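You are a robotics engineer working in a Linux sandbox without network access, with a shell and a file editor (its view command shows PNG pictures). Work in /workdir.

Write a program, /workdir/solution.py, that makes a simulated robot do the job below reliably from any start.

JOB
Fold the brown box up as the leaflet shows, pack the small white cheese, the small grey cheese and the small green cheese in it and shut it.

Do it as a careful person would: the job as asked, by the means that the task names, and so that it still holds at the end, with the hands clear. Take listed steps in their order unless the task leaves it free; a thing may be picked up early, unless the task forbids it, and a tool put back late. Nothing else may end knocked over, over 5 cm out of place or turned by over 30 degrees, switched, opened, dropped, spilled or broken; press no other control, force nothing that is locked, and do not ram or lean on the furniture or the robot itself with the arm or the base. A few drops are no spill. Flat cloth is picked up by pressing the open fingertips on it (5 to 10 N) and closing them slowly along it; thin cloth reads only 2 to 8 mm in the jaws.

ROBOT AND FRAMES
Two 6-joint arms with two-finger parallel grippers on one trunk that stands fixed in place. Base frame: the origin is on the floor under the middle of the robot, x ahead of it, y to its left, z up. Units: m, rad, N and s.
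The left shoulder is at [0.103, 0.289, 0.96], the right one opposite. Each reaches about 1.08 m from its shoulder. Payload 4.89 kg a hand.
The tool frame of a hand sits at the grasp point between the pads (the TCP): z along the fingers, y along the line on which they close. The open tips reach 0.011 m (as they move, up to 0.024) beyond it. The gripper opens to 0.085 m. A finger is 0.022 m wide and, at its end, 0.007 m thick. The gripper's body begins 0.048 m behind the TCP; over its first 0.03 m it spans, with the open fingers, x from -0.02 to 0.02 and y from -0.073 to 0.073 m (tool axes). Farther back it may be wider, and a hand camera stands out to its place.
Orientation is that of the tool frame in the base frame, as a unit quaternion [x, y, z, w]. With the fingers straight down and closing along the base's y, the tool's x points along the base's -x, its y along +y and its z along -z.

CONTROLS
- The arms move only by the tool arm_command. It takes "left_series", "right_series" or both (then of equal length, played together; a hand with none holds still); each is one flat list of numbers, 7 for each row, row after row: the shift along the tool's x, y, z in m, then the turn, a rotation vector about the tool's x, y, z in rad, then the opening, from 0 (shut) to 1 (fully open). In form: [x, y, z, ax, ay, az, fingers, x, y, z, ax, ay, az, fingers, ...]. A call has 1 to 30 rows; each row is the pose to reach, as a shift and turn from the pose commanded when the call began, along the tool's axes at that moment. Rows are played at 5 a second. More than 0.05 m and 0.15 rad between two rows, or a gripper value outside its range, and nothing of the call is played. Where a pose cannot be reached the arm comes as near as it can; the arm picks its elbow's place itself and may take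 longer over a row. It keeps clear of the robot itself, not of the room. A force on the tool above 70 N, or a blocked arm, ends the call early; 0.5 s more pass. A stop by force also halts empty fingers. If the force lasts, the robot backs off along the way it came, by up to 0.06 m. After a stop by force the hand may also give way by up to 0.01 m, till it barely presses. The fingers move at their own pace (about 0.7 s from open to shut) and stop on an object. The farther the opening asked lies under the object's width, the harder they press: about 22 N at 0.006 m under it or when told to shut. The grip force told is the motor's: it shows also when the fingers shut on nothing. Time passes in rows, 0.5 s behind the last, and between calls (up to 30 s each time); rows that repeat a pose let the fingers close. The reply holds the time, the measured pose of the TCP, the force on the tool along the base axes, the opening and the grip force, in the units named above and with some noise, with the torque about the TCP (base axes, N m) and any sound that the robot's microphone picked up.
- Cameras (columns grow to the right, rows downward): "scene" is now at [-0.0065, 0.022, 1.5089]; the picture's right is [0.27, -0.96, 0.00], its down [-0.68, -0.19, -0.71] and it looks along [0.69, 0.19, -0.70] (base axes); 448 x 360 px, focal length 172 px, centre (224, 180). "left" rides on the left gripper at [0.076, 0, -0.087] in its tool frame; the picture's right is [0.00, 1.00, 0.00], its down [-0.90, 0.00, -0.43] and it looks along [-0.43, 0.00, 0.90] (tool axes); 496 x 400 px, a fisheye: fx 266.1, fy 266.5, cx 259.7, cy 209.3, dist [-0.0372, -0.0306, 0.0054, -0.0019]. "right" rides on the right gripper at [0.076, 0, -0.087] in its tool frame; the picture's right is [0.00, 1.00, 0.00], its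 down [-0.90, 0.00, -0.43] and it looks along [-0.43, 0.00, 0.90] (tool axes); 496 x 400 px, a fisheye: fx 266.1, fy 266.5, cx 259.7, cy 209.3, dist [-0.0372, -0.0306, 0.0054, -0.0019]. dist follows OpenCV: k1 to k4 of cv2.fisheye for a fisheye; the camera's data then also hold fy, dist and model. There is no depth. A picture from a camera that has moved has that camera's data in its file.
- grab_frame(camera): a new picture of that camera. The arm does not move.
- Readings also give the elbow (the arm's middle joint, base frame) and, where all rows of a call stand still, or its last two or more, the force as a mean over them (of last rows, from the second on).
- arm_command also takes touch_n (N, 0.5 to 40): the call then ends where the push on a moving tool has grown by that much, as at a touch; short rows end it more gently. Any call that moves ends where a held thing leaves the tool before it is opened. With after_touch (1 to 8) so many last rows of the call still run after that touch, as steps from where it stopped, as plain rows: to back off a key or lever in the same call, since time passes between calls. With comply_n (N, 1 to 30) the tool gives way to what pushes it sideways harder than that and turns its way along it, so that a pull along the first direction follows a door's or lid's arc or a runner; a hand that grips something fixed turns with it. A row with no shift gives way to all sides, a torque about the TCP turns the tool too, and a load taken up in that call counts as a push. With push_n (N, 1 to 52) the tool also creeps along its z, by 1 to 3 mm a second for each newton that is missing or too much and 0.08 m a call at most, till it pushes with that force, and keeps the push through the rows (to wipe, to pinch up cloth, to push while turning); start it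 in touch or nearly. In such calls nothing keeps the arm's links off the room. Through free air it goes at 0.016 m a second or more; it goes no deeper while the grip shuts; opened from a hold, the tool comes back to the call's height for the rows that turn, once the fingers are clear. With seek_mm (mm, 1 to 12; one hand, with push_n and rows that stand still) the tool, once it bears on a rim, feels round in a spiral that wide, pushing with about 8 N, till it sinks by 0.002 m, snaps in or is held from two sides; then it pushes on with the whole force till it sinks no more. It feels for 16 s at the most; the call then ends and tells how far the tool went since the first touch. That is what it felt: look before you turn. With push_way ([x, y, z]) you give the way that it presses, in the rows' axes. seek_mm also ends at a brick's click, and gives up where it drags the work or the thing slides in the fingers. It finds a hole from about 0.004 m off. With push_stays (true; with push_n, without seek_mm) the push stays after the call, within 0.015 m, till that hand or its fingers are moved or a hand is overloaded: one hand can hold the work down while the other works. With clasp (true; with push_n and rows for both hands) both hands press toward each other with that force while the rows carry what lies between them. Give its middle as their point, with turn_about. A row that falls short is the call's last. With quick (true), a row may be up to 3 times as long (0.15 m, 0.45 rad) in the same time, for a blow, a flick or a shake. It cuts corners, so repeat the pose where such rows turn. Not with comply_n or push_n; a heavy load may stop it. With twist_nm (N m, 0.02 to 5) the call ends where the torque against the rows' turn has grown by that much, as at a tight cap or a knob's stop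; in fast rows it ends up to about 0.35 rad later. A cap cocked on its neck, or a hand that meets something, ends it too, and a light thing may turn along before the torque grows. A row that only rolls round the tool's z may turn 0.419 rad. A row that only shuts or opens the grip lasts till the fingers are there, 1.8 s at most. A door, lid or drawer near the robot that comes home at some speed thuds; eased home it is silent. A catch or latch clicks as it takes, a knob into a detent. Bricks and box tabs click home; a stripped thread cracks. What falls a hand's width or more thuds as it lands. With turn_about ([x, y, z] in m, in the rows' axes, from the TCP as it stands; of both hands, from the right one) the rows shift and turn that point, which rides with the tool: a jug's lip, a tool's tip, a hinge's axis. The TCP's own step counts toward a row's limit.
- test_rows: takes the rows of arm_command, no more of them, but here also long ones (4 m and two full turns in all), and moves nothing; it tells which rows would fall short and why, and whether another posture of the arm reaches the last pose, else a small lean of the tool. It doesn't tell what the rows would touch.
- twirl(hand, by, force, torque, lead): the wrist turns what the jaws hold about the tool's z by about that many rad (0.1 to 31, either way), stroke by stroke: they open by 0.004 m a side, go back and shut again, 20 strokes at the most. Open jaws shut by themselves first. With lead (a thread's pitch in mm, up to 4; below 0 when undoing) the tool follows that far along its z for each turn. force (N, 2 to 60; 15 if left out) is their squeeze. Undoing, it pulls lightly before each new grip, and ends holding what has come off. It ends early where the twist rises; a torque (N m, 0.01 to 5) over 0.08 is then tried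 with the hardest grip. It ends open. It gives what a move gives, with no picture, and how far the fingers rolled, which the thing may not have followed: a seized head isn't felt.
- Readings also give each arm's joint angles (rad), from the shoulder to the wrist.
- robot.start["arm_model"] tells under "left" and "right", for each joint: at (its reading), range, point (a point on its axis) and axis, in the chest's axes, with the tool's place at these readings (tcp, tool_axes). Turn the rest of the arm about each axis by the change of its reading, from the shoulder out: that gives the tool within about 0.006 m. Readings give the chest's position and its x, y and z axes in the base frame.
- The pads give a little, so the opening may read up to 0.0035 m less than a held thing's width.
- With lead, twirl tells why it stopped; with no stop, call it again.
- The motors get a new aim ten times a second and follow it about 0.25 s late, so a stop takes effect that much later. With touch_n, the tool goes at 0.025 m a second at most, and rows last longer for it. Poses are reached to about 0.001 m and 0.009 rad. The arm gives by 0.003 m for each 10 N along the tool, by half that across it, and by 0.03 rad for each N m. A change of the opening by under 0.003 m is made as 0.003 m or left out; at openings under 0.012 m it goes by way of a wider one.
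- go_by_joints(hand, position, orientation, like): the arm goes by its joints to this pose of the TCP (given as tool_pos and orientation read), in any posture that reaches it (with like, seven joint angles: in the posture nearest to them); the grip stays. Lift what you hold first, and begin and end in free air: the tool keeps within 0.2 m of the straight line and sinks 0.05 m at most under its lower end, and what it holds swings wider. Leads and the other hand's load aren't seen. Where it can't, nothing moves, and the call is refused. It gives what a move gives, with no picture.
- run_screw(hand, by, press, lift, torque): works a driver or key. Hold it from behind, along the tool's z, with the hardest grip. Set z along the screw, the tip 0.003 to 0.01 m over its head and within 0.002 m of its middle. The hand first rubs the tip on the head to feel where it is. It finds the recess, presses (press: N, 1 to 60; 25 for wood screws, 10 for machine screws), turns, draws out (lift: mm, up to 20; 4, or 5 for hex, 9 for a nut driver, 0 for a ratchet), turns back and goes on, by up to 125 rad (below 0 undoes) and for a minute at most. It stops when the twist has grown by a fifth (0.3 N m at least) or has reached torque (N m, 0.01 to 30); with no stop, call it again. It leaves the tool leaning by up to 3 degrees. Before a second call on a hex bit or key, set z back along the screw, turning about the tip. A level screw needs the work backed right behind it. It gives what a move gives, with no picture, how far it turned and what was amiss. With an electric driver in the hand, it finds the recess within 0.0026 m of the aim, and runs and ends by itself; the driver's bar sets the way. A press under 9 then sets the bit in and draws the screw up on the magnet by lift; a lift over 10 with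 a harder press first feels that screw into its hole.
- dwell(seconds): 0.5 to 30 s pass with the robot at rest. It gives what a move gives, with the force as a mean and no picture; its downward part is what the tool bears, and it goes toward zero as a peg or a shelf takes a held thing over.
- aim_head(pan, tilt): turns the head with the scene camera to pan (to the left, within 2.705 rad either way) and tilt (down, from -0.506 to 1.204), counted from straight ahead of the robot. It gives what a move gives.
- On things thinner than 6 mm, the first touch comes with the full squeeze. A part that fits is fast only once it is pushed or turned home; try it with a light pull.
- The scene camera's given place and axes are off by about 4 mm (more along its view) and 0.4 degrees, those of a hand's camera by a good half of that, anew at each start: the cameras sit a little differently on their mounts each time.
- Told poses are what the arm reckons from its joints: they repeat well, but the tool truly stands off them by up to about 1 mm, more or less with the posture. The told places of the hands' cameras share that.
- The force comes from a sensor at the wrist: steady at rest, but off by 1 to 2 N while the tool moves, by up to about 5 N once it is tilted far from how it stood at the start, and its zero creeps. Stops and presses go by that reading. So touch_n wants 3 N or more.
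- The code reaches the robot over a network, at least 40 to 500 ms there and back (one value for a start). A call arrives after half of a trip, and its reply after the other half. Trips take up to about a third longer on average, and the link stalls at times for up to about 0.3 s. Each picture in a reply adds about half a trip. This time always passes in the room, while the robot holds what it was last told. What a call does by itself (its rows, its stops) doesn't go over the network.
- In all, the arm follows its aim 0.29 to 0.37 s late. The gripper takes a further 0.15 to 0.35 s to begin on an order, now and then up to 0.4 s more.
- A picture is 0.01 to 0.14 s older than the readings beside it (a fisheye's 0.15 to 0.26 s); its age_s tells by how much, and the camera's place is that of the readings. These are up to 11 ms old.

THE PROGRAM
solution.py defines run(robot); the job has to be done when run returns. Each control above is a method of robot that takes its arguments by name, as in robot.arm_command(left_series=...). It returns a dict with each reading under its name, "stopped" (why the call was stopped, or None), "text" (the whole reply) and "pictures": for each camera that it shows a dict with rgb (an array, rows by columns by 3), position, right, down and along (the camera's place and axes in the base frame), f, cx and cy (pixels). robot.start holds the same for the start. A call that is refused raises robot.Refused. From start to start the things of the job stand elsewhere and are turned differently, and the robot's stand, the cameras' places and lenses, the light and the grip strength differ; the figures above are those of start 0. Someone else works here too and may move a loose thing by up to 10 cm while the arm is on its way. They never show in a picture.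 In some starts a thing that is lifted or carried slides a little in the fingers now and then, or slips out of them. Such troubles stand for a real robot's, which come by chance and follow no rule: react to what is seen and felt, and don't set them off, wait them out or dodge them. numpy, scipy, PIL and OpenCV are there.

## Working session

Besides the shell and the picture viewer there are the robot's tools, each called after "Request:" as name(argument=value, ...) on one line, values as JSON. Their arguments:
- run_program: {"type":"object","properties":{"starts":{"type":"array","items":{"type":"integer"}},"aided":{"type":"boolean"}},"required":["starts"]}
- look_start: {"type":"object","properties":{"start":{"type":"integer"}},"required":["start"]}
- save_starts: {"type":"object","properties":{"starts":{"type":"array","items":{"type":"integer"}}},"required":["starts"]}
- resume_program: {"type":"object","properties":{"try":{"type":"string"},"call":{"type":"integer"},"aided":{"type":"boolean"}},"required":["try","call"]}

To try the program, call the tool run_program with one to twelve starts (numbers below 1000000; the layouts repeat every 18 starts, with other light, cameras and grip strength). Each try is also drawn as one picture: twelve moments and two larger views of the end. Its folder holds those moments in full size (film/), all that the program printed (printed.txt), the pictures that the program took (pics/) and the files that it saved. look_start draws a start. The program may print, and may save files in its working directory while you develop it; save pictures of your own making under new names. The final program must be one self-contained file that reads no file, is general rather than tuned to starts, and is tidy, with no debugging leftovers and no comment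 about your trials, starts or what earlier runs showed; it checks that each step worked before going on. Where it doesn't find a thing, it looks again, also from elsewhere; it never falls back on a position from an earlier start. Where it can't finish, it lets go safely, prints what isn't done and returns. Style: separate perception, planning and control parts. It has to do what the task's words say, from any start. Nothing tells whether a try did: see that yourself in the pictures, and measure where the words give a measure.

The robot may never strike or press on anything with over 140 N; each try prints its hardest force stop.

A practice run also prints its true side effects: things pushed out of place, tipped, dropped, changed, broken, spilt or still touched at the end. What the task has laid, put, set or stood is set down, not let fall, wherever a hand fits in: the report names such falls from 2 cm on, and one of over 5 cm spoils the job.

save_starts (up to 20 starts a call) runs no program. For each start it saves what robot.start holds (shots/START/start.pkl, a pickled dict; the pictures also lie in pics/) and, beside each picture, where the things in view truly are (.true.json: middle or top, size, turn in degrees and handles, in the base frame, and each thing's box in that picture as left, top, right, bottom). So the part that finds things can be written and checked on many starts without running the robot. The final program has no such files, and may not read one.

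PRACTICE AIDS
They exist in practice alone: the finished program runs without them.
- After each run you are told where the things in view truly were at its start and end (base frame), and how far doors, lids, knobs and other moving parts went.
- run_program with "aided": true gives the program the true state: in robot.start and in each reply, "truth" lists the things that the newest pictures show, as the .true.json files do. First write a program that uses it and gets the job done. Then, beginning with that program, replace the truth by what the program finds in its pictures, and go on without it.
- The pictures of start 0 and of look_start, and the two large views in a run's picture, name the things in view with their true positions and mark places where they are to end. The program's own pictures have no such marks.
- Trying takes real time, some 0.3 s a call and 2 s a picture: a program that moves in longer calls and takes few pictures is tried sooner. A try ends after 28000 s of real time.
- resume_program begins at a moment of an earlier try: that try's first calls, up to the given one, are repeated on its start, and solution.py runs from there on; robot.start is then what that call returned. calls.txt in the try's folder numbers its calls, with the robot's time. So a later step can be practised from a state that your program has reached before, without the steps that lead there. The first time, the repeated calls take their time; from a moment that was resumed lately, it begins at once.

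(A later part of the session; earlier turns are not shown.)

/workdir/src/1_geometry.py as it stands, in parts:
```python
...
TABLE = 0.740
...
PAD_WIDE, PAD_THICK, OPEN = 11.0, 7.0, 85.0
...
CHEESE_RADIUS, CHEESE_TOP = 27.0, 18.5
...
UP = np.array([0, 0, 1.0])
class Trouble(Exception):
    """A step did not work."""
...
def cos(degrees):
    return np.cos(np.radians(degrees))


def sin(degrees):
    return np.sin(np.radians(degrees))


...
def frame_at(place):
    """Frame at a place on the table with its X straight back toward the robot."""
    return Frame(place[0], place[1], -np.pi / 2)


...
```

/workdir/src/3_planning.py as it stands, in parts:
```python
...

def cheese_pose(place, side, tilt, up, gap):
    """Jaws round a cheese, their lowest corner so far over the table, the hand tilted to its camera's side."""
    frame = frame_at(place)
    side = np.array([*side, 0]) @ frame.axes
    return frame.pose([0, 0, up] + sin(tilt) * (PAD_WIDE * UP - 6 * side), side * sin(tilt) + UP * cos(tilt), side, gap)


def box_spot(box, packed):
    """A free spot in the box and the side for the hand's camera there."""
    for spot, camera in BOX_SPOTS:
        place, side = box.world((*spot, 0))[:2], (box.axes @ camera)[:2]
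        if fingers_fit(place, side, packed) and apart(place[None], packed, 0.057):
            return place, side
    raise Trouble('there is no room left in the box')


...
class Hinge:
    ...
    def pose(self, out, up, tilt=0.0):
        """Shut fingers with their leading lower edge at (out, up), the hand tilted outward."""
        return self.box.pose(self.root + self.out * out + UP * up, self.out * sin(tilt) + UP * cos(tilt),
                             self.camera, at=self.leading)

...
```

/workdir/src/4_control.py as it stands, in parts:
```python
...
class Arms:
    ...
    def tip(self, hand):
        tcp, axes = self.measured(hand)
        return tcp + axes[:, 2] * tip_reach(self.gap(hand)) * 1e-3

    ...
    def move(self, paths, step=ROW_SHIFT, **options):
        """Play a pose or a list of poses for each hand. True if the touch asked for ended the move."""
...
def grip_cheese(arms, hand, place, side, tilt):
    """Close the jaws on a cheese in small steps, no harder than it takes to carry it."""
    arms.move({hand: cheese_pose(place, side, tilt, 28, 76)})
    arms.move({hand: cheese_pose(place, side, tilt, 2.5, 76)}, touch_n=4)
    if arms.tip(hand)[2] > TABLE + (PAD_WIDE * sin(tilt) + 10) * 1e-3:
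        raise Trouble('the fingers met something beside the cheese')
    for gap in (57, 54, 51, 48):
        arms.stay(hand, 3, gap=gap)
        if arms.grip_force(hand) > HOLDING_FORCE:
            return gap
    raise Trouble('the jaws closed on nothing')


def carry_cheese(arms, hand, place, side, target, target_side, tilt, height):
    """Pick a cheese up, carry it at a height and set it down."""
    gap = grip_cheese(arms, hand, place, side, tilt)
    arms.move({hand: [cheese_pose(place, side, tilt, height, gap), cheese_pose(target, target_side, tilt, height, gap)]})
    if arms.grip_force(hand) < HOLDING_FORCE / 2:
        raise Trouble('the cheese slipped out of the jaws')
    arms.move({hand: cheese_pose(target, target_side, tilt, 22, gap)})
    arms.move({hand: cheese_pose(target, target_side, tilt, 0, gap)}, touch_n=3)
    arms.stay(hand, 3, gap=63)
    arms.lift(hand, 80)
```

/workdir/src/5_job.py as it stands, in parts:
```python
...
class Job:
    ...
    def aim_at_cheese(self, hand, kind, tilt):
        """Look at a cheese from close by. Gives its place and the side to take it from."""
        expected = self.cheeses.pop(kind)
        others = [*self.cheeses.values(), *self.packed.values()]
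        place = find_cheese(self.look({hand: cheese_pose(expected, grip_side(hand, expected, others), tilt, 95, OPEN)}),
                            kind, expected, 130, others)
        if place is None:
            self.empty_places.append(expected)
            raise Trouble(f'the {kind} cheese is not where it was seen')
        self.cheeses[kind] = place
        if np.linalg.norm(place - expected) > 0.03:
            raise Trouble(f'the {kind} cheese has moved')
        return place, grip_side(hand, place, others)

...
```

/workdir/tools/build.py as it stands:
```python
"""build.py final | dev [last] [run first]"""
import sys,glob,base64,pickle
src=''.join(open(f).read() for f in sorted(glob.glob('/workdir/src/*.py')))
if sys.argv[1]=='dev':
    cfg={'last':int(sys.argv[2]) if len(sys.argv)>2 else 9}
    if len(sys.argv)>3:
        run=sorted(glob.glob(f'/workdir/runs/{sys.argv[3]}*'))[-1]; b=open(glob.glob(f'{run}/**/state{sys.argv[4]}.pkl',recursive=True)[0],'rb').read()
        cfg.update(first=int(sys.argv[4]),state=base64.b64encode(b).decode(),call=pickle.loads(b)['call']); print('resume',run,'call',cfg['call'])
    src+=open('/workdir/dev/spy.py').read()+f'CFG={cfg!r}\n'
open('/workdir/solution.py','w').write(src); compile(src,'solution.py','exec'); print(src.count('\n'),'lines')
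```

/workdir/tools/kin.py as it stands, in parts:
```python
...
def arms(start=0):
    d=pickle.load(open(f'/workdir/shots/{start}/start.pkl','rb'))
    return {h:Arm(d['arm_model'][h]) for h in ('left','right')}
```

```bash
cd /workdir; grep -E 'FIT|CHEESE|!!' runs/036_start8/log.txt | cut -c1-170; python3 - <<'E'
s=open('src/3_planning.py').read()
a=s.index('def cheese_pose'); b=s.index('def box_spot')
s=s[:a]+'''def cheese_pose(place, side, tilt, up, gap):
    """Jaws round a cheese, tilted to their camera's side; shut on it, their lowest corner is so far up."""
    frame = frame_at(place)
    side = np.array([*side, 0]) @ frame.axes
    tcp, axes, _ = frame.pose(UP * up + sin(tilt) * (PAD_WIDE * UP - 6 * side), side * sin(tilt) + UP * cos(tilt),
                              side, 2 * CHEESE_RADIUS - 2)
    return tcp, axes, gap


'''+s[b:]
open('src/3_planning.py','w').write(s)
s=open('src/4_control.py').read()
s=s.replace('''    arms.move({hand: cheese_pose(place, side, tilt, 28, 76)})
    arms.move({hand: cheese_pose(place, side, tilt, 2.5, 76)}, touch_n=4)
    if arms.tip(hand)[2] > TABLE + (PAD_WIDE * sin(tilt) + 10) * 1e-3:
        raise Trouble('the fingers met something beside the cheese')
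    for gap in (57, 54, 51, 48):''','''    arms.move({hand: cheese_pose(place, side, tilt, 22, 76)})
    if arms.move({hand: cheese_pose(place, side, tilt, 3.5, 76)}, touch_n=4):
        raise Trouble('the fingers met something beside the cheese')
    for gap in (57, 54, 51, 48):''')
s=s.replace("cheese_pose(target, target_side, tilt, 0, gap)}, touch_n=3)","cheese_pose(target, target_side, tilt, 2, gap)}, touch_n=3)")
open('src/4_control.py','w').write(s)
s=open('src/5_job.py').read()
s=s.replace("tilt, 95, OPEN)","tilt, 88, OPEN)")
open('src/5_job.py','w').write(s)
E
python3 tools/build.py dev
```

```text
  CHEESE green (0.994 0.116) true [0.991, 0.115, 0.749] err (2.6 1.4)
  CHEESE grey (1.000 0.027) true [0.998, 0.025, 0.749] err (2.4 1.7)
  CHEESE white (0.877 0.205) true [0.877, 0.202, 0.749] err (-0.4 2.6)
  CHEESE white (0.876 0.203) true [0.877, 0.202, 0.749] err (-0.9 0.6)
  CHEESE grey (1.000 0.028) true [0.998, 0.025, 0.749] err (2.2 2.8)
!! shift_cheese: the cheese slipped out of the jaws
  CHEESE grey (0.885 0.185) true [0.882, 0.182, 0.749] err (2.5 3.0)
  CHEESE grey (0.883 0.183) true [0.882, 0.182, 0.749] err (0.8 0.6)
  CHEESE green (0.993 0.116) true [0.991, 0.115, 0.749] err (2.3 1.4)
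  CHEESE green (0.875 0.181) true [0.873, 0.18, 0.749] err (1.7 1.2)
  FIT False before B(2.3 3.0) -1.0 after B(2.5 -2.0) -0.4 
  FIT False before B(3.0 -0.7) 0.0 after B(2.7 -1.6) 0.1 
  FIT True before B(2.7 -1.6) 0.1 after B(-0.1 -0.6) 0.1 {'left': '(-1.9 -2.0 1.0 -0.5 -1.3 1.3)', 'right': '(-0.2 -1.3 -6.2 -2.7 0.6 -0.4)'}
!! done 
1334 lines
```

Request:
run_program(starts=[0,8,6,13], aided=true)

```text
start 0: the program ran to its end; ended at 608 s after 310 calls; force stops 0; side effects: none; picture: runs/037_start0/film.png
truly, at the start (base frame, m): brown box middle [0.849, 0.042, 0.741], turned 164.0 degrees; small white cheese middle [0.683, 0.216, 0.749], turned -79.0 degrees; brown box inside top [0.848, 0.04, 0.743], turned 164.0 degrees; small grey cheese middle [0.802, 0.312, 0.749], turned 140.0 degrees; small green cheese middle [0.935, 0.286, 0.749], turned -61.0 degrees; brown box right lid wing middle [0.693, -0.132, 0.741], turned to 0.0 degrees (shut 90.0, open 0.0); brown box right back ear middle [0.713, -0.029, 0.741], turned to 0.0 degrees (shut 90.0, open 0.0); brown box right side middle [0.742, 0.073, 0.741], turned to 0.0 degrees (shut 90.0, open 0.0); brown box lid middle [0.791, -0.157, 0.741], turned to 0.0 degrees (shut 90.0, open 0.0); brown box lid flap middle [0.764, -0.25, 0.741], turned to 0.0 degrees (shut 90.0, open 0.0); brown box back wall middle [0.819, -0.06, 0.741], turned to -0.0 degrees (shut 90.0, open 0.0); brown box right front ear middle [0.772, 0.176, 0.741], turned to -0.0 degrees (shut 90.0, open 0.0); brown box left lid wing middle [0.887, -0.188, 0.741], turned to 0.0 degrees (shut 90.0, open 0.0); brown box left back ear middle [0.926, -0.091, 0.741], turned to 0.0 degrees (shut 90.0, open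 0.0)
truly, at the end (base frame, m): brown box middle [0.745, -0.119, 0.741], turned -179.0 degrees; brown box wall top middle [0.744, -0.041, 0.791], turned to 85.7 degrees (shut 90.0, open 0.0); brown box lid flap middle [0.744, -0.049, 0.771], turned to 87.3 degrees (shut 90.0, open 0.0); brown box front wall middle [0.744, -0.038, 0.766], turned to 89.4 degrees (shut 90.0, open 0.0); brown box inner wall middle [0.744, -0.045, 0.767], turned to 93.4 degrees (shut 90.0, open 0.0); brown box right front ear middle [0.686, -0.042, 0.766], turned to 89.6 degrees (shut 90.0, open 0.0); brown box lid middle [0.745, -0.127, 0.791], turned to 92.3 degrees (shut 90.0, open 0.0); brown box back wall middle [0.747, -0.202, 0.766], turned to 87.4 degrees (shut 90.0, open 0.0); brown box right lid wing middle [0.663, -0.125, 0.772], turned to 89.2 degrees (shut 90.0, open 0.0); brown box right side middle [0.658, -0.121, 0.766], turned to 89.2 degrees (shut 90.0, open 0.0); brown box left lid wing middle [0.828, -0.122, 0.772], turned to 87.7 degrees (shut 90.0, open 0.0); brown box left side middle [0.832, -0.118, 0.766], turned to 89.2 degrees (shut 90.0, open 0.0)
truly, parts that move: brown box right lid wing turns from 90 (shut) to 0 (open) degrees: 0 at the start, 0 to 155.1 on the way, 89.2 at the end; brown box right back ear turns from 90 (shut) to 0 (open) degrees: 0 at the start, -12.1 to 163.3 on the way, 89.4 at the end; brown box right side turns from 90 (shut) to 0 (open) degrees: 0 at the start, 0 to 140.4 on the way, 89.2 at the end; brown box lid turns from 90 (shut) to 0 (open) degrees: 0 at the start, -0.4 to 92.3 on the way, 92.3 at the end; brown box lid flap turns from 90 (shut) to 0 (open) degrees: 0 at the start, 0 to 102.2 on the way, 87.3 at the end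; brown box back wall turns from 90 (shut) to 0 (open) degrees: -0 at the start, -1.2 to 90.6 on the way, 87.4 at the end; brown box right front ear turns from 90 (shut) to 0 (open) degrees: -0 at the start, -12.2 to 145.8 on the way, 89.6 at the end; brown box left lid wing turns from 90 (shut) to 0 (open) degrees: 0 at the start, 0 to 150.6 on the way, 87.7 at the end
done Rs=89 Rfe=90 Lfe=90 Rbe=89 fw=89 wt=86 iw=93 bw=87 lid=92 flap=87 Rw=89

start 8: the program ran to its end; ended at 658 s after 334 calls; force stops 0; side effects: none; picture: runs/037_start8/film.png
truly, at the start (base frame, m): brown box middle [0.849, -0.238, 0.741], turned 13.0 degrees; small white cheese middle [0.877, 0.202, 0.749], turned -86.0 degrees; brown box inside top [0.849, -0.236, 0.743], turned 13.0 degrees; small grey cheese middle [0.998, 0.025, 0.749], turned 175.0 degrees; small green cheese middle [0.991, 0.115, 0.749], turned -33.0 degrees; brown box lid flap middle [0.779, 0.058, 0.741], turned to 0.0 degrees (shut 90.0, open 0.0); brown box left side middle [0.741, -0.263, 0.741], turned to 0.0 degrees (shut 90.0, open 0.0); brown box left back ear middle [0.717, -0.161, 0.741], turned to 0.0 degrees (shut 90.0, open 0.0); brown box left front ear middle [0.766, -0.368, 0.741], turned to -0.0 degrees (shut 90.0, open 0.0); brown box left lid wing middle [0.702, -0.056, 0.741], turned to 0.0 degrees (shut 90.0, open 0.0); brown box lid middle [0.801, -0.036, 0.741], turned to 0.0 degrees (shut 90.0, open 0.0); brown box back wall middle [0.825, -0.134, 0.741], turned to -0.0 degrees (shut 90.0, open 0.0); brown box front wall middle [0.874, -0.341, 0.741], turned to -0.0 degrees (shut 90.0, open 0.0); brown box wall top middle [0.88, -0.368, 0.741], turned to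 -0.0 degrees (shut 90.0, open 0.0); brown box right lid wing middle [0.899, -0.01, 0.741], turned to 0.0 degrees (shut 90.0, open 0.0); brown box inner wall middle [0.886, -0.395, 0.741], turned to 0.0 degrees (shut 90.0, open 0.0)
truly, at the end (base frame, m): brown box middle [0.739, 0.05, 0.741], turned 0.0 degrees; brown box wall top middle [0.739, -0.028, 0.791], turned to 82.4 degrees (shut 90.0, open 0.0); brown box lid flap middle [0.739, -0.02, 0.77], turned to 86.9 degrees (shut 90.0, open 0.0); brown box front wall middle [0.739, -0.032, 0.766], turned to 89.5 degrees (shut 90.0, open 0.0); brown box inner wall middle [0.739, -0.025, 0.767], turned to 96.7 degrees (shut 90.0, open 0.0); brown box left front ear middle [0.681, -0.029, 0.766], turned to 89.6 degrees (shut 90.0, open 0.0); brown box lid middle [0.739, 0.057, 0.79], turned to 92.7 degrees (shut 90.0, open 0.0); brown box back wall middle [0.738, 0.133, 0.766], turned to 87.4 degrees (shut 90.0, open 0.0); brown box left lid wing middle [0.657, 0.054, 0.771], turned to 89.7 degrees (shut 90.0, open 0.0); brown box left side middle [0.652, 0.05, 0.766], turned to 89.2 degrees (shut 90.0, open 0.0); brown box right lid wing middle [0.821, 0.054, 0.771], turned to 88.4 degrees (shut 90.0, open 0.0); brown box right side middle [0.825, 0.05, 0.766], turned to 89.2 degrees (shut 90.0, open 0.0)
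truly, parts that move: brown box lid flap turns from 90 (shut) to 0 (open) degrees: 0 at the start, 0 to 99 on the way, 86.9 at the end; brown box left side turns from 90 (shut) to 0 (open) degrees: 0 at the start, 0 to 140.3 on the way, 89.2 at the end; brown box left back ear turns from 90 (shut) to 0 (open) degrees: 0 at the start, -12 to 162 on the way, 89.5 at the end; brown box left front ear turns from 90 (shut) to 0 (open) degrees: -0 at the start, -12 to 147.7 on the way, 89.6 at the end; brown box left lid wing turns from 90 (shut) to 0 (open) degrees: 0 at the start, 0 to 155.7 on the way, 89.7 at the end; brown box lid turns from 90 (shut) to 0 (open) degrees: 0 at the start, -0.3 to 92.7 on the way, 92.7 at the end; brown box back wall turns from 90 (shut) to 0 (open) degrees: -0 at the start, -1 to 90.6 on the way, 87.4 at the end; brown box front wall turns from 90 (shut) to 0 (open) degrees: -0 at the start, -0.1 to 90.6 on the way, 89.5 at the end
shift_cheese: the cheese slipped out of the jaws
pack_cheese: the grey cheese has moved
done Ls=89 Lfe=90 Rbe=90 Lbe=90 fw=90 wt=82 iw=97 bw=87 lid=93 flap=87 Lw=90

start 6: the program ran to its end; ended at 19 s after 9 calls; force stops 0; side effects: none; picture: runs/037_start6/film.png
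truly, at the start (base frame, m): brown box middle [0.756, -0.168, 0.741], turned -177.0 degrees; small white cheese middle [0.747, 0.215, 0.749], turned -67.0 degrees; brown box inside top [0.757, -0.169, 0.743], turned -177.0 degrees; small grey cheese middle [0.832, 0.158, 0.749], turned 162.0 degrees; small green cheese middle [1.048, 0.081, 0.749], turned 65.0 degrees; brown box right side middle [0.645, -0.174, 0.741], turned to 0.0 degrees (shut 90.0, open 0.0); brown box right back ear middle [0.651, -0.279, 0.741], turned to 0.0 degrees (shut 90.0, open 0.0); brown box right front ear middle [0.64, -0.066, 0.741], turned to -0.0 degrees (shut 90.0, open 0.0); brown box right lid wing middle [0.667, -0.383, 0.741], turned to 0.0 degrees (shut 90.0, open 0.0); brown box back wall middle [0.762, -0.274, 0.741], turned to -0.0 degrees (shut 90.0, open 0.0); brown box front wall middle [0.751, -0.062, 0.741], turned to -0.0 degrees (shut 90.0, open 0.0); brown box wall top middle [0.749, -0.034, 0.741], turned to -0.0 degrees (shut 90.0, open 0.0); brown box lid middle [0.767, -0.375, 0.741], turned to 0.0 degrees (shut 90.0, open 0.0); brown box inner wall middle [0.748, -0.006, 0.741], turned to 0.0 degrees (shut 90.0, open 0.0); brown box left side middle [0.867, -0.162, 0.741], turned to 0.0 degrees (shut 90.0, open 0.0); brown box left back ear middle [0.873, -0.267, 0.741], turned to 0.0 degrees (shut 90.0, open 0.0)
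truly, at the end (base frame, m): brown box middle [0.756, -0.168, 0.741], turned -177.0 degrees; small white cheese middle [0.747, 0.215, 0.749], turned -67.0 degrees; brown box inside top [0.757, -0.169, 0.743], turned -177.0 degrees; small grey cheese middle [0.832, 0.158, 0.749], turned 162.0 degrees; small green cheese middle [1.048, 0.081, 0.749], turned 65.0 degrees; brown box left front ear middle [0.862, -0.055, 0.741], turned to -0.0 degrees (shut 90.0, open 0.0); box leaflet middle [1.033, -0.207, 0.873], turned -93.0 degrees; brown box right lid wing middle [0.667, -0.383, 0.741], turned to 0.0 degrees (shut 90.0, open 0.0); brown box left side middle [0.867, -0.162, 0.741], turned to 0.0 degrees (shut 90.0, open 0.0); brown box inner wall middle [0.748, -0.006, 0.741], turned to 0.0 degrees (shut 90.0, open 0.0); brown box right back ear middle [0.651, -0.279, 0.741], turned to 0.0 degrees (shut 90.0, open 0.0); brown box wall top middle [0.749, -0.034, 0.741], turned to -0.0 degrees (shut 90.0, open 0.0); brown box front wall middle [0.751, -0.062, 0.741], turned to -0.0 degrees (shut 90.0, open 0.0); brown box lid middle [0.767, -0.375, 0.741], turned to 0.0 degrees (shut 90.0, open 0.0); brown box lid flap middle [0.773, -0.471, 0.741], turned to 0.0 degrees (shut 90.0, open 0.0); brown box right side middle [0.645, -0.174, 0.741], turned to 0.0 degrees (shut 90.0, open 0.0)
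truly, parts that move: brown box right side turns from 90 (shut) to 0 (open) degrees: 0 at the start, 0 to 0 on the way, 0 at the end; brown box right back ear turns from 90 (shut) to 0 (open) degrees: 0 at the start, 0 to 0 on the way, 0 at the end; brown box right front ear turns from 90 (shut) to 0 (open) degrees: -0 at the start, -0 to -0 on the way, -0 at the end; brown box right lid wing turns from 90 (shut) to 0 (open) degrees: 0 at the start, 0 to 0 on the way, 0 at the end; brown box back wall turns from 90 (shut) to 0 (open) degrees: -0 at the start, -0 to -0 on the way, -0 at the end; brown box front wall turns from 90 (shut) to 0 (open) degrees: -0 at the start, -0 to -0 on the way, -0 at the end; brown box wall top turns from 90 (shut) to 0 (open) degrees: -0 at the start, -0 to -0 on the way, -0 at the end; brown box lid turns from 90 (shut) to 0 (open) degrees: 0 at the start, 0 to 0 on the way, 0 at the end
{hand: cheese_pose(expected, grip_side(hand, expected, others), tilt, 88, OPEN)}),
                        kind, expected, 130, others)
  File "solution.py", line 1314, in c1
    r=c0(views,kind,*a); t=spy.th.get(f'small {kind} cheese')
  File "solution.py", line 403, in find_cheese
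    for view in views for score, place in sightings(view, kind, centres)
                                          ~~~~~~~~~^^^^^^^^^^^^^^^^^^^^^
  File "solution.py", line 394, in sightings
    if fine.max() > 0.6 and looks_like(view, kind, centre):
                            ~~~~~~~~~~^^^^^^^^^^^^^^^^^^^^
  File "solution.py", line 372, in looks_like
    patch = view.colours(raised(centre + mesh(0.014, 0.002), TABLE + CHEESE_TOP * 1e-3)).reshape(-1, 3) - view.wood()
                                                                                                          ~~~~~~~~~^^
  File "solution.py", line 210, in wood
    return np.median(seen[brown < np.percentile(brown, 15) + 0.14], axis=0)
                                  ~~~~~~~~~~~~~^^^^^^^^^^^
    return _quantile_unchecked(
        a, q, axis, out, overwrite_input, method, keepdims, weights)
    return _ureduce(a,
                    func=_quantile_ureduce_func,
    ...<5 lines>...
                    overwrite_input=overwrite_input,
                    method=method)
    r = func(a, **kwargs)
    result = _quantile(arr,
                       quantiles=q,
    ...<2 lines>...
                       out=out,
                       weights=wgt)
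    slices_having_nans = np.isnan(arr[-1, ...])
                                  ~~~^^^^^^^^^
IndexError: index -1 is out of bounds for axis 0 with size 0

start 13: the program ran to its end; ended at 609 s after 326 calls; force stops 0; side effects: none; picture: runs/037_start13/film.png
truly, at the start (base frame, m): brown box middle [0.748, -0.277, 0.741], turned 180.0 degrees; small white cheese middle [0.677, -0.023, 0.749], turned -141.0 degrees; brown box inside top [0.748, -0.278, 0.743], turned 180.0 degrees; small grey cheese middle [0.886, -0.037, 0.749], turned 20.0 degrees; small green cheese middle [0.887, 0.104, 0.749], turned 121.0 degrees; brown box right back ear middle [0.637, -0.382, 0.741], turned to 0.0 degrees (shut 90.0, open 0.0); brown box right side middle [0.636, -0.277, 0.741], turned to 0.0 degrees (shut 90.0, open 0.0); brown box back wall middle [0.748, -0.383, 0.741], turned to -0.0 degrees (shut 90.0, open 0.0); brown box right lid wing middle [0.646, -0.487, 0.741], turned to 0.0 degrees (shut 90.0, open 0.0); brown box right front ear middle [0.637, -0.169, 0.741], turned to -0.0 degrees (shut 90.0, open 0.0); brown box lid middle [0.747, -0.484, 0.741], turned to 0.0 degrees (shut 90.0, open 0.0); brown box front wall middle [0.748, -0.17, 0.741], turned to -0.0 degrees (shut 90.0, open 0.0); brown box left back ear middle [0.858, -0.383, 0.741], turned to 0.0 degrees (shut 90.0, open 0.0); brown box left side middle [0.859, -0.277, 0.741], turned to 0.0 degrees (shut 90.0, open 0.0); brown box wall top middle [0.748, -0.143, 0.741], turned to -0.0 degrees (shut 90.0, open 0.0); brown box inner wall middle [0.748, -0.115, 0.741], turned to 0.0 degrees (shut 90.0, open 0.0)
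truly, at the end (base frame, m): brown box middle [0.74, -0.091, 0.741], turned 180.0 degrees; brown box wall top middle [0.74, -0.013, 0.791], turned to 85.1 degrees (shut 90.0, open 0.0); brown box lid flap middle [0.74, -0.021, 0.77], turned to 86.8 degrees (shut 90.0, open 0.0); brown box front wall middle [0.74, -0.009, 0.766], turned to 89.4 degrees (shut 90.0, open 0.0); brown box inner wall middle [0.74, -0.017, 0.767], turned to 94.1 degrees (shut 90.0, open 0.0); brown box right front ear middle [0.682, -0.013, 0.766], turned to 89.6 degrees (shut 90.0, open 0.0); brown box lid middle [0.74, -0.098, 0.79], turned to 92.8 degrees (shut 90.0, open 0.0); brown box back wall middle [0.74, -0.174, 0.766], turned to 87.4 degrees (shut 90.0, open 0.0); brown box right back ear middle [0.68, -0.17, 0.766], turned to 89.4 degrees (shut 90.0, open 0.0); brown box right lid wing middle [0.657, -0.095, 0.771], turned to 87.7 degrees (shut 90.0, open 0.0); brown box right side middle [0.653, -0.091, 0.766], turned to 89.2 degrees (shut 90.0, open 0.0); brown box left side middle [0.827, -0.091, 0.766], turned to 89.2 degrees (shut 90.0, open 0.0); box leaflet middle [1.054, -0.275, 0.873], turned -88.0 degrees
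truly, parts that move: brown box right back ear turns from 90 (shut) to 0 (open) degrees: 0 at the start, -7.9 to 161.6 on the way, 89.4 at the end; brown box right side turns from 90 (shut) to 0 (open) degrees: 0 at the start, 0 to 138.4 on the way, 89.2 at the end; brown box back wall turns from 90 (shut) to 0 (open) degrees: -0 at the start, -1.1 to 90.6 on the way, 87.4 at the end; brown box right lid wing turns from 90 (shut) to 0 (open) degrees: 0 at the start, 0 to 151 on the way, 87.7 at the end; brown box right front ear turns from 90 (shut) to 0 (open) degrees: -0 at the start, -8 to 147.5 on the way, 89.6 at the end; brown box lid turns from 90 (shut) to 0 (open) degrees: 0 at the start, -0.4 to 92.8 on the way, 92.8 at the end; brown box front wall turns from 90 (shut) to 0 (open) degrees: -0 at the start, -0.2 to 91.2 on the way, 89.4 at the end; brown box left back ear turns from 90 (shut) to 0 (open) degrees: 0 at the start, -5.3 to 163.7 on the way, 89.4 at the end
done Rs=89 Rfe=90 Lfe=90 Rbe=89 fw=89 wt=85 iw=94 bw=87 lid=93 flap=87 Rw=88
```

```bash
cd /workdir; ls -l --time-style=full-iso runs/037*/printed.txt; for r in runs/037*; do echo $r; grep -E '^==|FIT|SEEN|!!|>>' $r/log.txt | cut -c1-200; done
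```

```text
-rw-r--r-- 1 agent agent   77 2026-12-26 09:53:00.680744900 +0000 runs/037_start0/printed.txt
-rw-r--r-- 1 agent agent   77 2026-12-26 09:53:27.564746185 +0000 runs/037_start13/printed.txt
-rw-r--r-- 1 agent agent 3524 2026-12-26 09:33:15.768688254 +0000 runs/037_start6/printed.txt
-rw-r--r-- 1 agent agent  165 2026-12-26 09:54:07.088748075 +0000 runs/037_start8/printed.txt
runs/037_start0
== 0 find the box and the cheeses (after call 0, real 0)
== 1 lay the blank out (after call 6, real 17)
  FIT False before B(-0.1 -2.1) 0.0 after B(-1.9 -1.1) 0.5 
  FIT False before B(-1.3 -0.3) 0.0 after B(-2.1 -1.3) 0.1 
  FIT True before B(-2.1 -1.3) 0.1 after B(0.3 -0.3) -0.0 {'left': '(0.7 0.0 -1.1 -4.5 2.0 -0.1)', 'right': '(1.0 0.9 -1.7 -2.3 1.4 0.4)'}
== 2 raise the sides (after call 54, real 165)
  FIT False before B(3.3 -0.6) -0.0 after B(1.2 -0.2) 0.4 
  SEEN {'far side': 80} true 
  FIT False before B(1.4 2.2) 0.4 after B(1.0 -0.1) 0.3 
  SEEN {'near side': 85} true Rs=81
== 3 fold the front ears in (after call 88, real 285)
  FIT False before B(1.8 0.9) 0.3 after B(1.2 -0.1) 0.2 
  SEEN {'near front ear': 90} true Rs=78 Rfe=83 Lfe=84
  SEEN {'far front ear': 80} true Rs=78 Rfe=83 Lfe=84
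== 4 roll and lock the front wall (after call 102, real 357)
    >> stopped in row 3 (left hand): the held thing left the tool; the commanded pose is now the measured one
    >> stopped in row 3 (left hand): the held thing left the tool; the commanded pose is now the measured one
    >> stopped in row 1 (left hand): the held thing left the tool; the commanded pose is now the measured one
    >> stopped in row 2 (left hand): the held thing left the tool; the commanded pose is now the measured one
  FIT False before B(0.1 22.9) 0.2 after B(-5.2 -0.3) -1.4 
  SEEN {'front wall': 45, 'wall top': 25, 'inner wall': 70, 'near side': 78, 'far side': 78, 'near front ear': 84, 'far front ear': 84} true Rs=81 Rfe=83 Lfe=84 fw=48 wt=3 iw=72
    >> heard: click, click
  FIT False before B(-6.2 0.3) -0.4 after B(0.3 -0.1) 0.3 
  SEEN {'front wall': 90, 'wall top': 80, 'inner wall': 100, 'near side': 88, 'far side': 88, 'near front ear': 90, 'far front ear': 90} true Rs=89 Rfe=90 Lfe=90 fw=89 wt=89 iw=90
== 5 fold the back ears in (after call 170, real 604)
  FIT False before B(1.3 -1.1) 0.3 after B(0.7 0.6) 0.2 
  SEEN {'near back ear': 25} true Rs=89 Rfe=90 Lfe=90 Rbe=95 fw=89 wt=89 iw=90
  SEEN {'far back ear': 100} true Rs=89 Rfe=90 Lfe=90 Rbe=95 fw=89 wt=89 iw=90
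== 6 crease the wings and the flap (after call 184, real 682)
  FIT False before B(1.9 -2.1) 0.2 after B(1.8 0.4) 0.4 
  SEEN {'far wing': 90} true Rs=89 Rfe=90 Lfe=90 Rbe=94 fw=89 wt=89 iw=90 Lw=87
  FIT False before B(3.3 -1.9) 0.4 after B(2.1 0.3) 0.1 
  SEEN {'near wing': 85} true Rs=89 Rfe=90 Lfe=90 Rbe=94 fw=89 wt=89 iw=90 Rw=90 Lw=87
  FIT False before B(2.4 -2.8) 0.1 after B(1.7 0.5) 0.2 
  SEEN {'flap': 45} true Rs=89 Rfe=90 Lfe=90 Rbe=94 fw=89 wt=89 iw=90 flap=49 Rw=90 Lw=87
== 7 raise the back wall (after call 234, real 905)
  FIT False before B(1.6 1.8) 0.2 after B(1.3 -0.1) -0.1 
  SEEN {'back wall': 35} true Rs=89 Rfe=90 Lfe=90 fw=89 wt=86 iw=93 bw=32 lid=25 flap=48 Rw=90 Lw=87
== 8 pack the cheeses (after call 245, real 971)
  FIT False before B(1.3 -0.1) -0.1 after B(-0.0 0.2) 0.2 
  FIT False before B(-0.0 0.2) 0.2 after B(1.2 -0.2) 0.0 
  FIT False before B(1.2 -0.2) 0.0 after B(1.8 -0.0) -0.0 
== 9 shut the box (after call 290, real 1129)
  FIT False before B(1.8 0.7) -0.0 after B(1.5 0.4) -0.1 
  SEEN {'back wall': 88, 'lid': 92, 'flap': 88} true Rs=89 Rfe=90 Lfe=90 Rbe=89 fw=89 wt=86 iw=93 bw=87 lid=92 flap=87 Rw=89
!! done Rs=89 Rfe=90 Lfe=90 Rbe=89 fw=89 wt=86 iw=93 bw=87 lid=92 flap=87 Rw=89
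runs/037_start13
== 0 find the box and the cheeses (after call 0, real 0)
== 1 lay the blank out (after call 6, real 16)
  FIT False before B(-1.9 -3.2) 0.0 after B(-2.0 -1.1) -0.1 
  FIT False before B(-2.0 -1.0) 0.0 after B(-3.6 -1.2) 0.3 
  FIT True before B(-3.6 -1.2) 0.3 after B(-0.0 -0.8) 0.1 {'left': '(-0.3 1.2 1.0 -2.9 3.1 -5.4)', 'right': '(0.5 0.5 -1.5 -3.4 -3.3 0.3)'}
== 2 raise the sides (after call 66, real 183)
  FIT False before B(3.0 -1.4) 0.1 after B(0.2 -0.8) 0.3 
  SEEN {'far side': 80} true 
  FIT False before B(0.0 1.3) -0.7 after B(0.3 -0.5) -0.5 
  SEEN {'near side': 80} true Rs=80
== 3 fold the front ears in (after call 100, real 314)
  FIT False before B(1.5 0.5) -0.5 after B(0.1 -0.5) -0.5 
  SEEN {'near front ear': 100} true Rs=77 Rfe=84 Lfe=84
  SEEN {'far front ear': 80} true Rs=77 Rfe=84 Lfe=84
== 4 roll and lock the front wall (after call 114, real 389)
    >> heard: click, click
  FIT False before B(-1.4 0.3) 0.5 after B(1.1 -0.4) 0.5 
  SEEN {'front wall': 90, 'wall top': 80, 'inner wall': 100, 'near side': 88, 'far side': 88, 'near front ear': 90, 'far front ear': 90} true Rs=89 Rfe=90 Lfe=90 fw=89 wt=88 iw=91
== 5 fold the back ears in (after call 154, real 533)
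  FIT False before B(1.9 -1.7) 0.5 after B(1.3 0.9) 0.4 
  SEEN {'near back ear': 25} true Rs=89 Rfe=90 Lfe=90 Rbe=94 fw=89 wt=88 iw=91
  SEEN {'far back ear': 100} true Rs=89 Rfe=90 Lfe=90 Rbe=94 fw=89 wt=88 iw=91
== 6 crease the wings and the flap (after call 168, real 604)
  FIT False before B(2.8 -0.7) -0.6 after B(1.3 0.4) -0.1 
  SEEN {'far wing': 85} true Rs=89 Rfe=90 Lfe=90 Rbe=94 fw=89 wt=88 iw=91 Lw=85
  FIT False before B(2.9 -3.2) 0.9 after B(1.4 0.8) -0.0 
  SEEN {'near wing': 0} true Rs=89 Rfe=90 Lfe=90 Rbe=94 fw=89 wt=88 iw=91 Rw=2 Lw=85
  FIT False before B(2.7 -1.4) -0.0 after B(1.4 1.5) -0.2 
  SEEN {'near wing': 80} true Rs=89 Rfe=90 Lfe=90 Rbe=94 fw=89 wt=88 iw=91 Rw=87 Lw=85
  FIT False before B(1.9 -1.5) -0.2 after B(1.1 1.6) 0.3 
  SEEN {'flap': 45} true Rs=89 Rfe=90 Lfe=90 Rbe=93 fw=89 wt=88 iw=91 flap=48 Rw=87 Lw=85
== 7 raise the back wall (after call 253, real 959)
  FIT False before B(1.3 0.4) 0.3 after B(1.6 -0.2) 0.1 
  SEEN {'back wall': 35} true Rs=89 Rfe=90 Lfe=90 fw=89 wt=85 iw=94 bw=31 lid=26 flap=48 Rw=87 Lw=85
== 8 pack the cheeses (after call 264, real 1027)
  FIT False before B(1.6 -0.2) 0.1 after B(1.2 -0.4) 0.1 
  FIT False before B(1.2 -0.4) 0.1 after B(1.7 -0.6) 0.2 
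  FIT False before B(1.7 -0.6) 0.2 after B(1.4 -0.5) 0.2 
== 9 shut the box (after call 306, real 1159)
  FIT False before B(1.1 1.5) 0.2 after B(1.2 0.9) -0.3 
  SEEN {'back wall': 88, 'lid': 92, 'flap': 88} true Rs=89 Rfe=90 Lfe=90 Rbe=89 fw=89 wt=85 iw=94 bw=87 lid=93 flap=87 Rw=88
!! done Rs=89 Rfe=90 Lfe=90 Rbe=89 fw=89 wt=85 iw=94 bw=87 lid=93 flap=87 Rw=88
runs/037_start6
== 0 find the box and the cheeses (after call 0, real 0)
== 1 lay the blank out (after call 6, real 20)
!! Traceback (most recent call last):
runs/037_start8
== 0 find the box and the cheeses (after call 0, real 0)
== 1 lay the blank out (after call 6, real 17)
    >> stopped in row 1 (right hand): the held thing left the tool; the commanded pose is now the measured one
    >> stopped in row 11 (right hand): the held thing left the tool; the commanded pose is now the measured one
!! shift_cheese: the cheese slipped out of the jaws
  FIT False before B(2.3 3.0) -1.0 after B(2.6 -2.0) -0.5 
  FIT False before B(3.0 -1.1) 0.0 after B(2.0 -1.8) -0.1 
  FIT True before B(2.0 -1.8) -0.1 after B(-0.4 -0.4) 0.4 {'left': '(-1.7 -2.0 0.8 -0.9 -1.2 1.1)', 'right': '(-0.1 -0.7 -6.0 -1.1 -0.4 1.0)'}
== 2 raise the sides (after call 108, real 312)
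  FIT False before B(2.6 -0.5) 0.4 after B(-0.6 -0.8) -0.3 
  SEEN {'far side': 80} true 
  FIT False before B(0.0 0.8) -0.3 after B(-0.4 -0.7) -0.3 
  SEEN {'near side': 85} true Ls=81
== 3 fold the front ears in (after call 142, real 438)
  FIT False before B(0.6 0.5) -0.3 after B(-0.2 -0.8) -0.3 
  SEEN {'near front ear': 95} true Ls=78 Rfe=84 Lfe=84
  SEEN {'far front ear': 80} true Ls=78 Rfe=84 Lfe=84
== 4 roll and lock the front wall (after call 156, real 501)
    >> heard: click, click
  FIT False before B(-0.7 0.2) -0.3 after B(1.3 -0.8) -0.8 
  SEEN {'front wall': 90, 'wall top': 80, 'inner wall': 100, 'near side': 88, 'far side': 88, 'near front ear': 90, 'far front ear': 90} true Ls=89 Lfe=90 fw=89 wt=85 iw=94
== 5 fold the back ears in (after call 190, real 644)
  FIT False before B(2.0 -2.0) -0.8 after B(1.1 0.1) -0.5 
  SEEN {'near back ear': 25} true Ls=89 Lfe=90 Rbe=93 Lbe=94 fw=89 wt=85 iw=94
  SEEN {'far back ear': 100} true Ls=89 Lfe=90 Rbe=93 Lbe=94 fw=89 wt=85 iw=94
== 6 crease the wings and the flap (after call 204, real 725)
  FIT False before B(2.1 -1.7) 0.5 after B(0.9 0.0) 0.5 
  SEEN {'far wing': 90} true Ls=89 Lfe=90 Rbe=93 Lbe=94 fw=89 wt=85 iw=94 Rw=89
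  FIT False before B(1.9 -3.2) 0.5 after B(0.5 -0.1) 0.6 
  SEEN {'near wing': 95} true Ls=89 Lfe=90 Lbe=94 fw=89 wt=85 iw=94 Rw=89 Lw=90
  FIT False before B(1.8 -2.9) 0.6 after B(0.7 0.0) 0.3 
  SEEN {'flap': 45} true Ls=89 Lfe=90 Lbe=94 fw=89 wt=85 iw=94 flap=48 Rw=89 Lw=90
== 7 raise the back wall (after call 254, real 953)
  FIT False before B(0.7 1.0) 0.3 after B(2.0 -0.2) 0.8 
  SEEN {'back wall': 35} true Ls=89 Lfe=90 Rbe=93 fw=90 wt=83 iw=96 bw=31 lid=26 flap=48 Rw=89 Lw=90
== 8 pack the cheeses (after call 265, real 1023)
  FIT False before B(2.1 -0.3) 0.8 after B(1.9 -0.2) 0.7 
!! pack_cheese: the grey cheese has moved
  FIT False before B(2.0 -0.3) 0.7 after B(1.3 -0.1) 1.0 
  FIT False before B(1.3 -0.1) 1.0 after B(1.7 -0.5) 0.8 
    >> stopped in row 3 (right hand): the held thing left the tool; the commanded pose is now the measured one
  FIT False before B(1.7 -0.5) 0.8 after B(2.4 -0.3) 0.7 
== 9 shut the box (after call 314, real 1198)
  FIT False before B(2.4 0.8) -0.3 after B(-0.2 0.6) 0.0 
  SEEN {'back wall': 88, 'lid': 92, 'flap': 88} true Ls=89 Lfe=90 Rbe=90 Lbe=90 fw=90 wt=82 iw=97 bw=87 lid=93 flap=87 Lw=90
!! done Ls=89 Lfe=90 Rbe=90 Lbe=90 fw=90 wt=82 iw=97 bw=87 lid=93 flap=87 Lw=90
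```

```bash
cd /workdir && wc -l src/*
```

```text
  165 src/1_geometry.py
  254 src/2_perception.py
  235 src/3_planning.py
  349 src/4_control.py
  253 src/5_job.py
 1256 total
```

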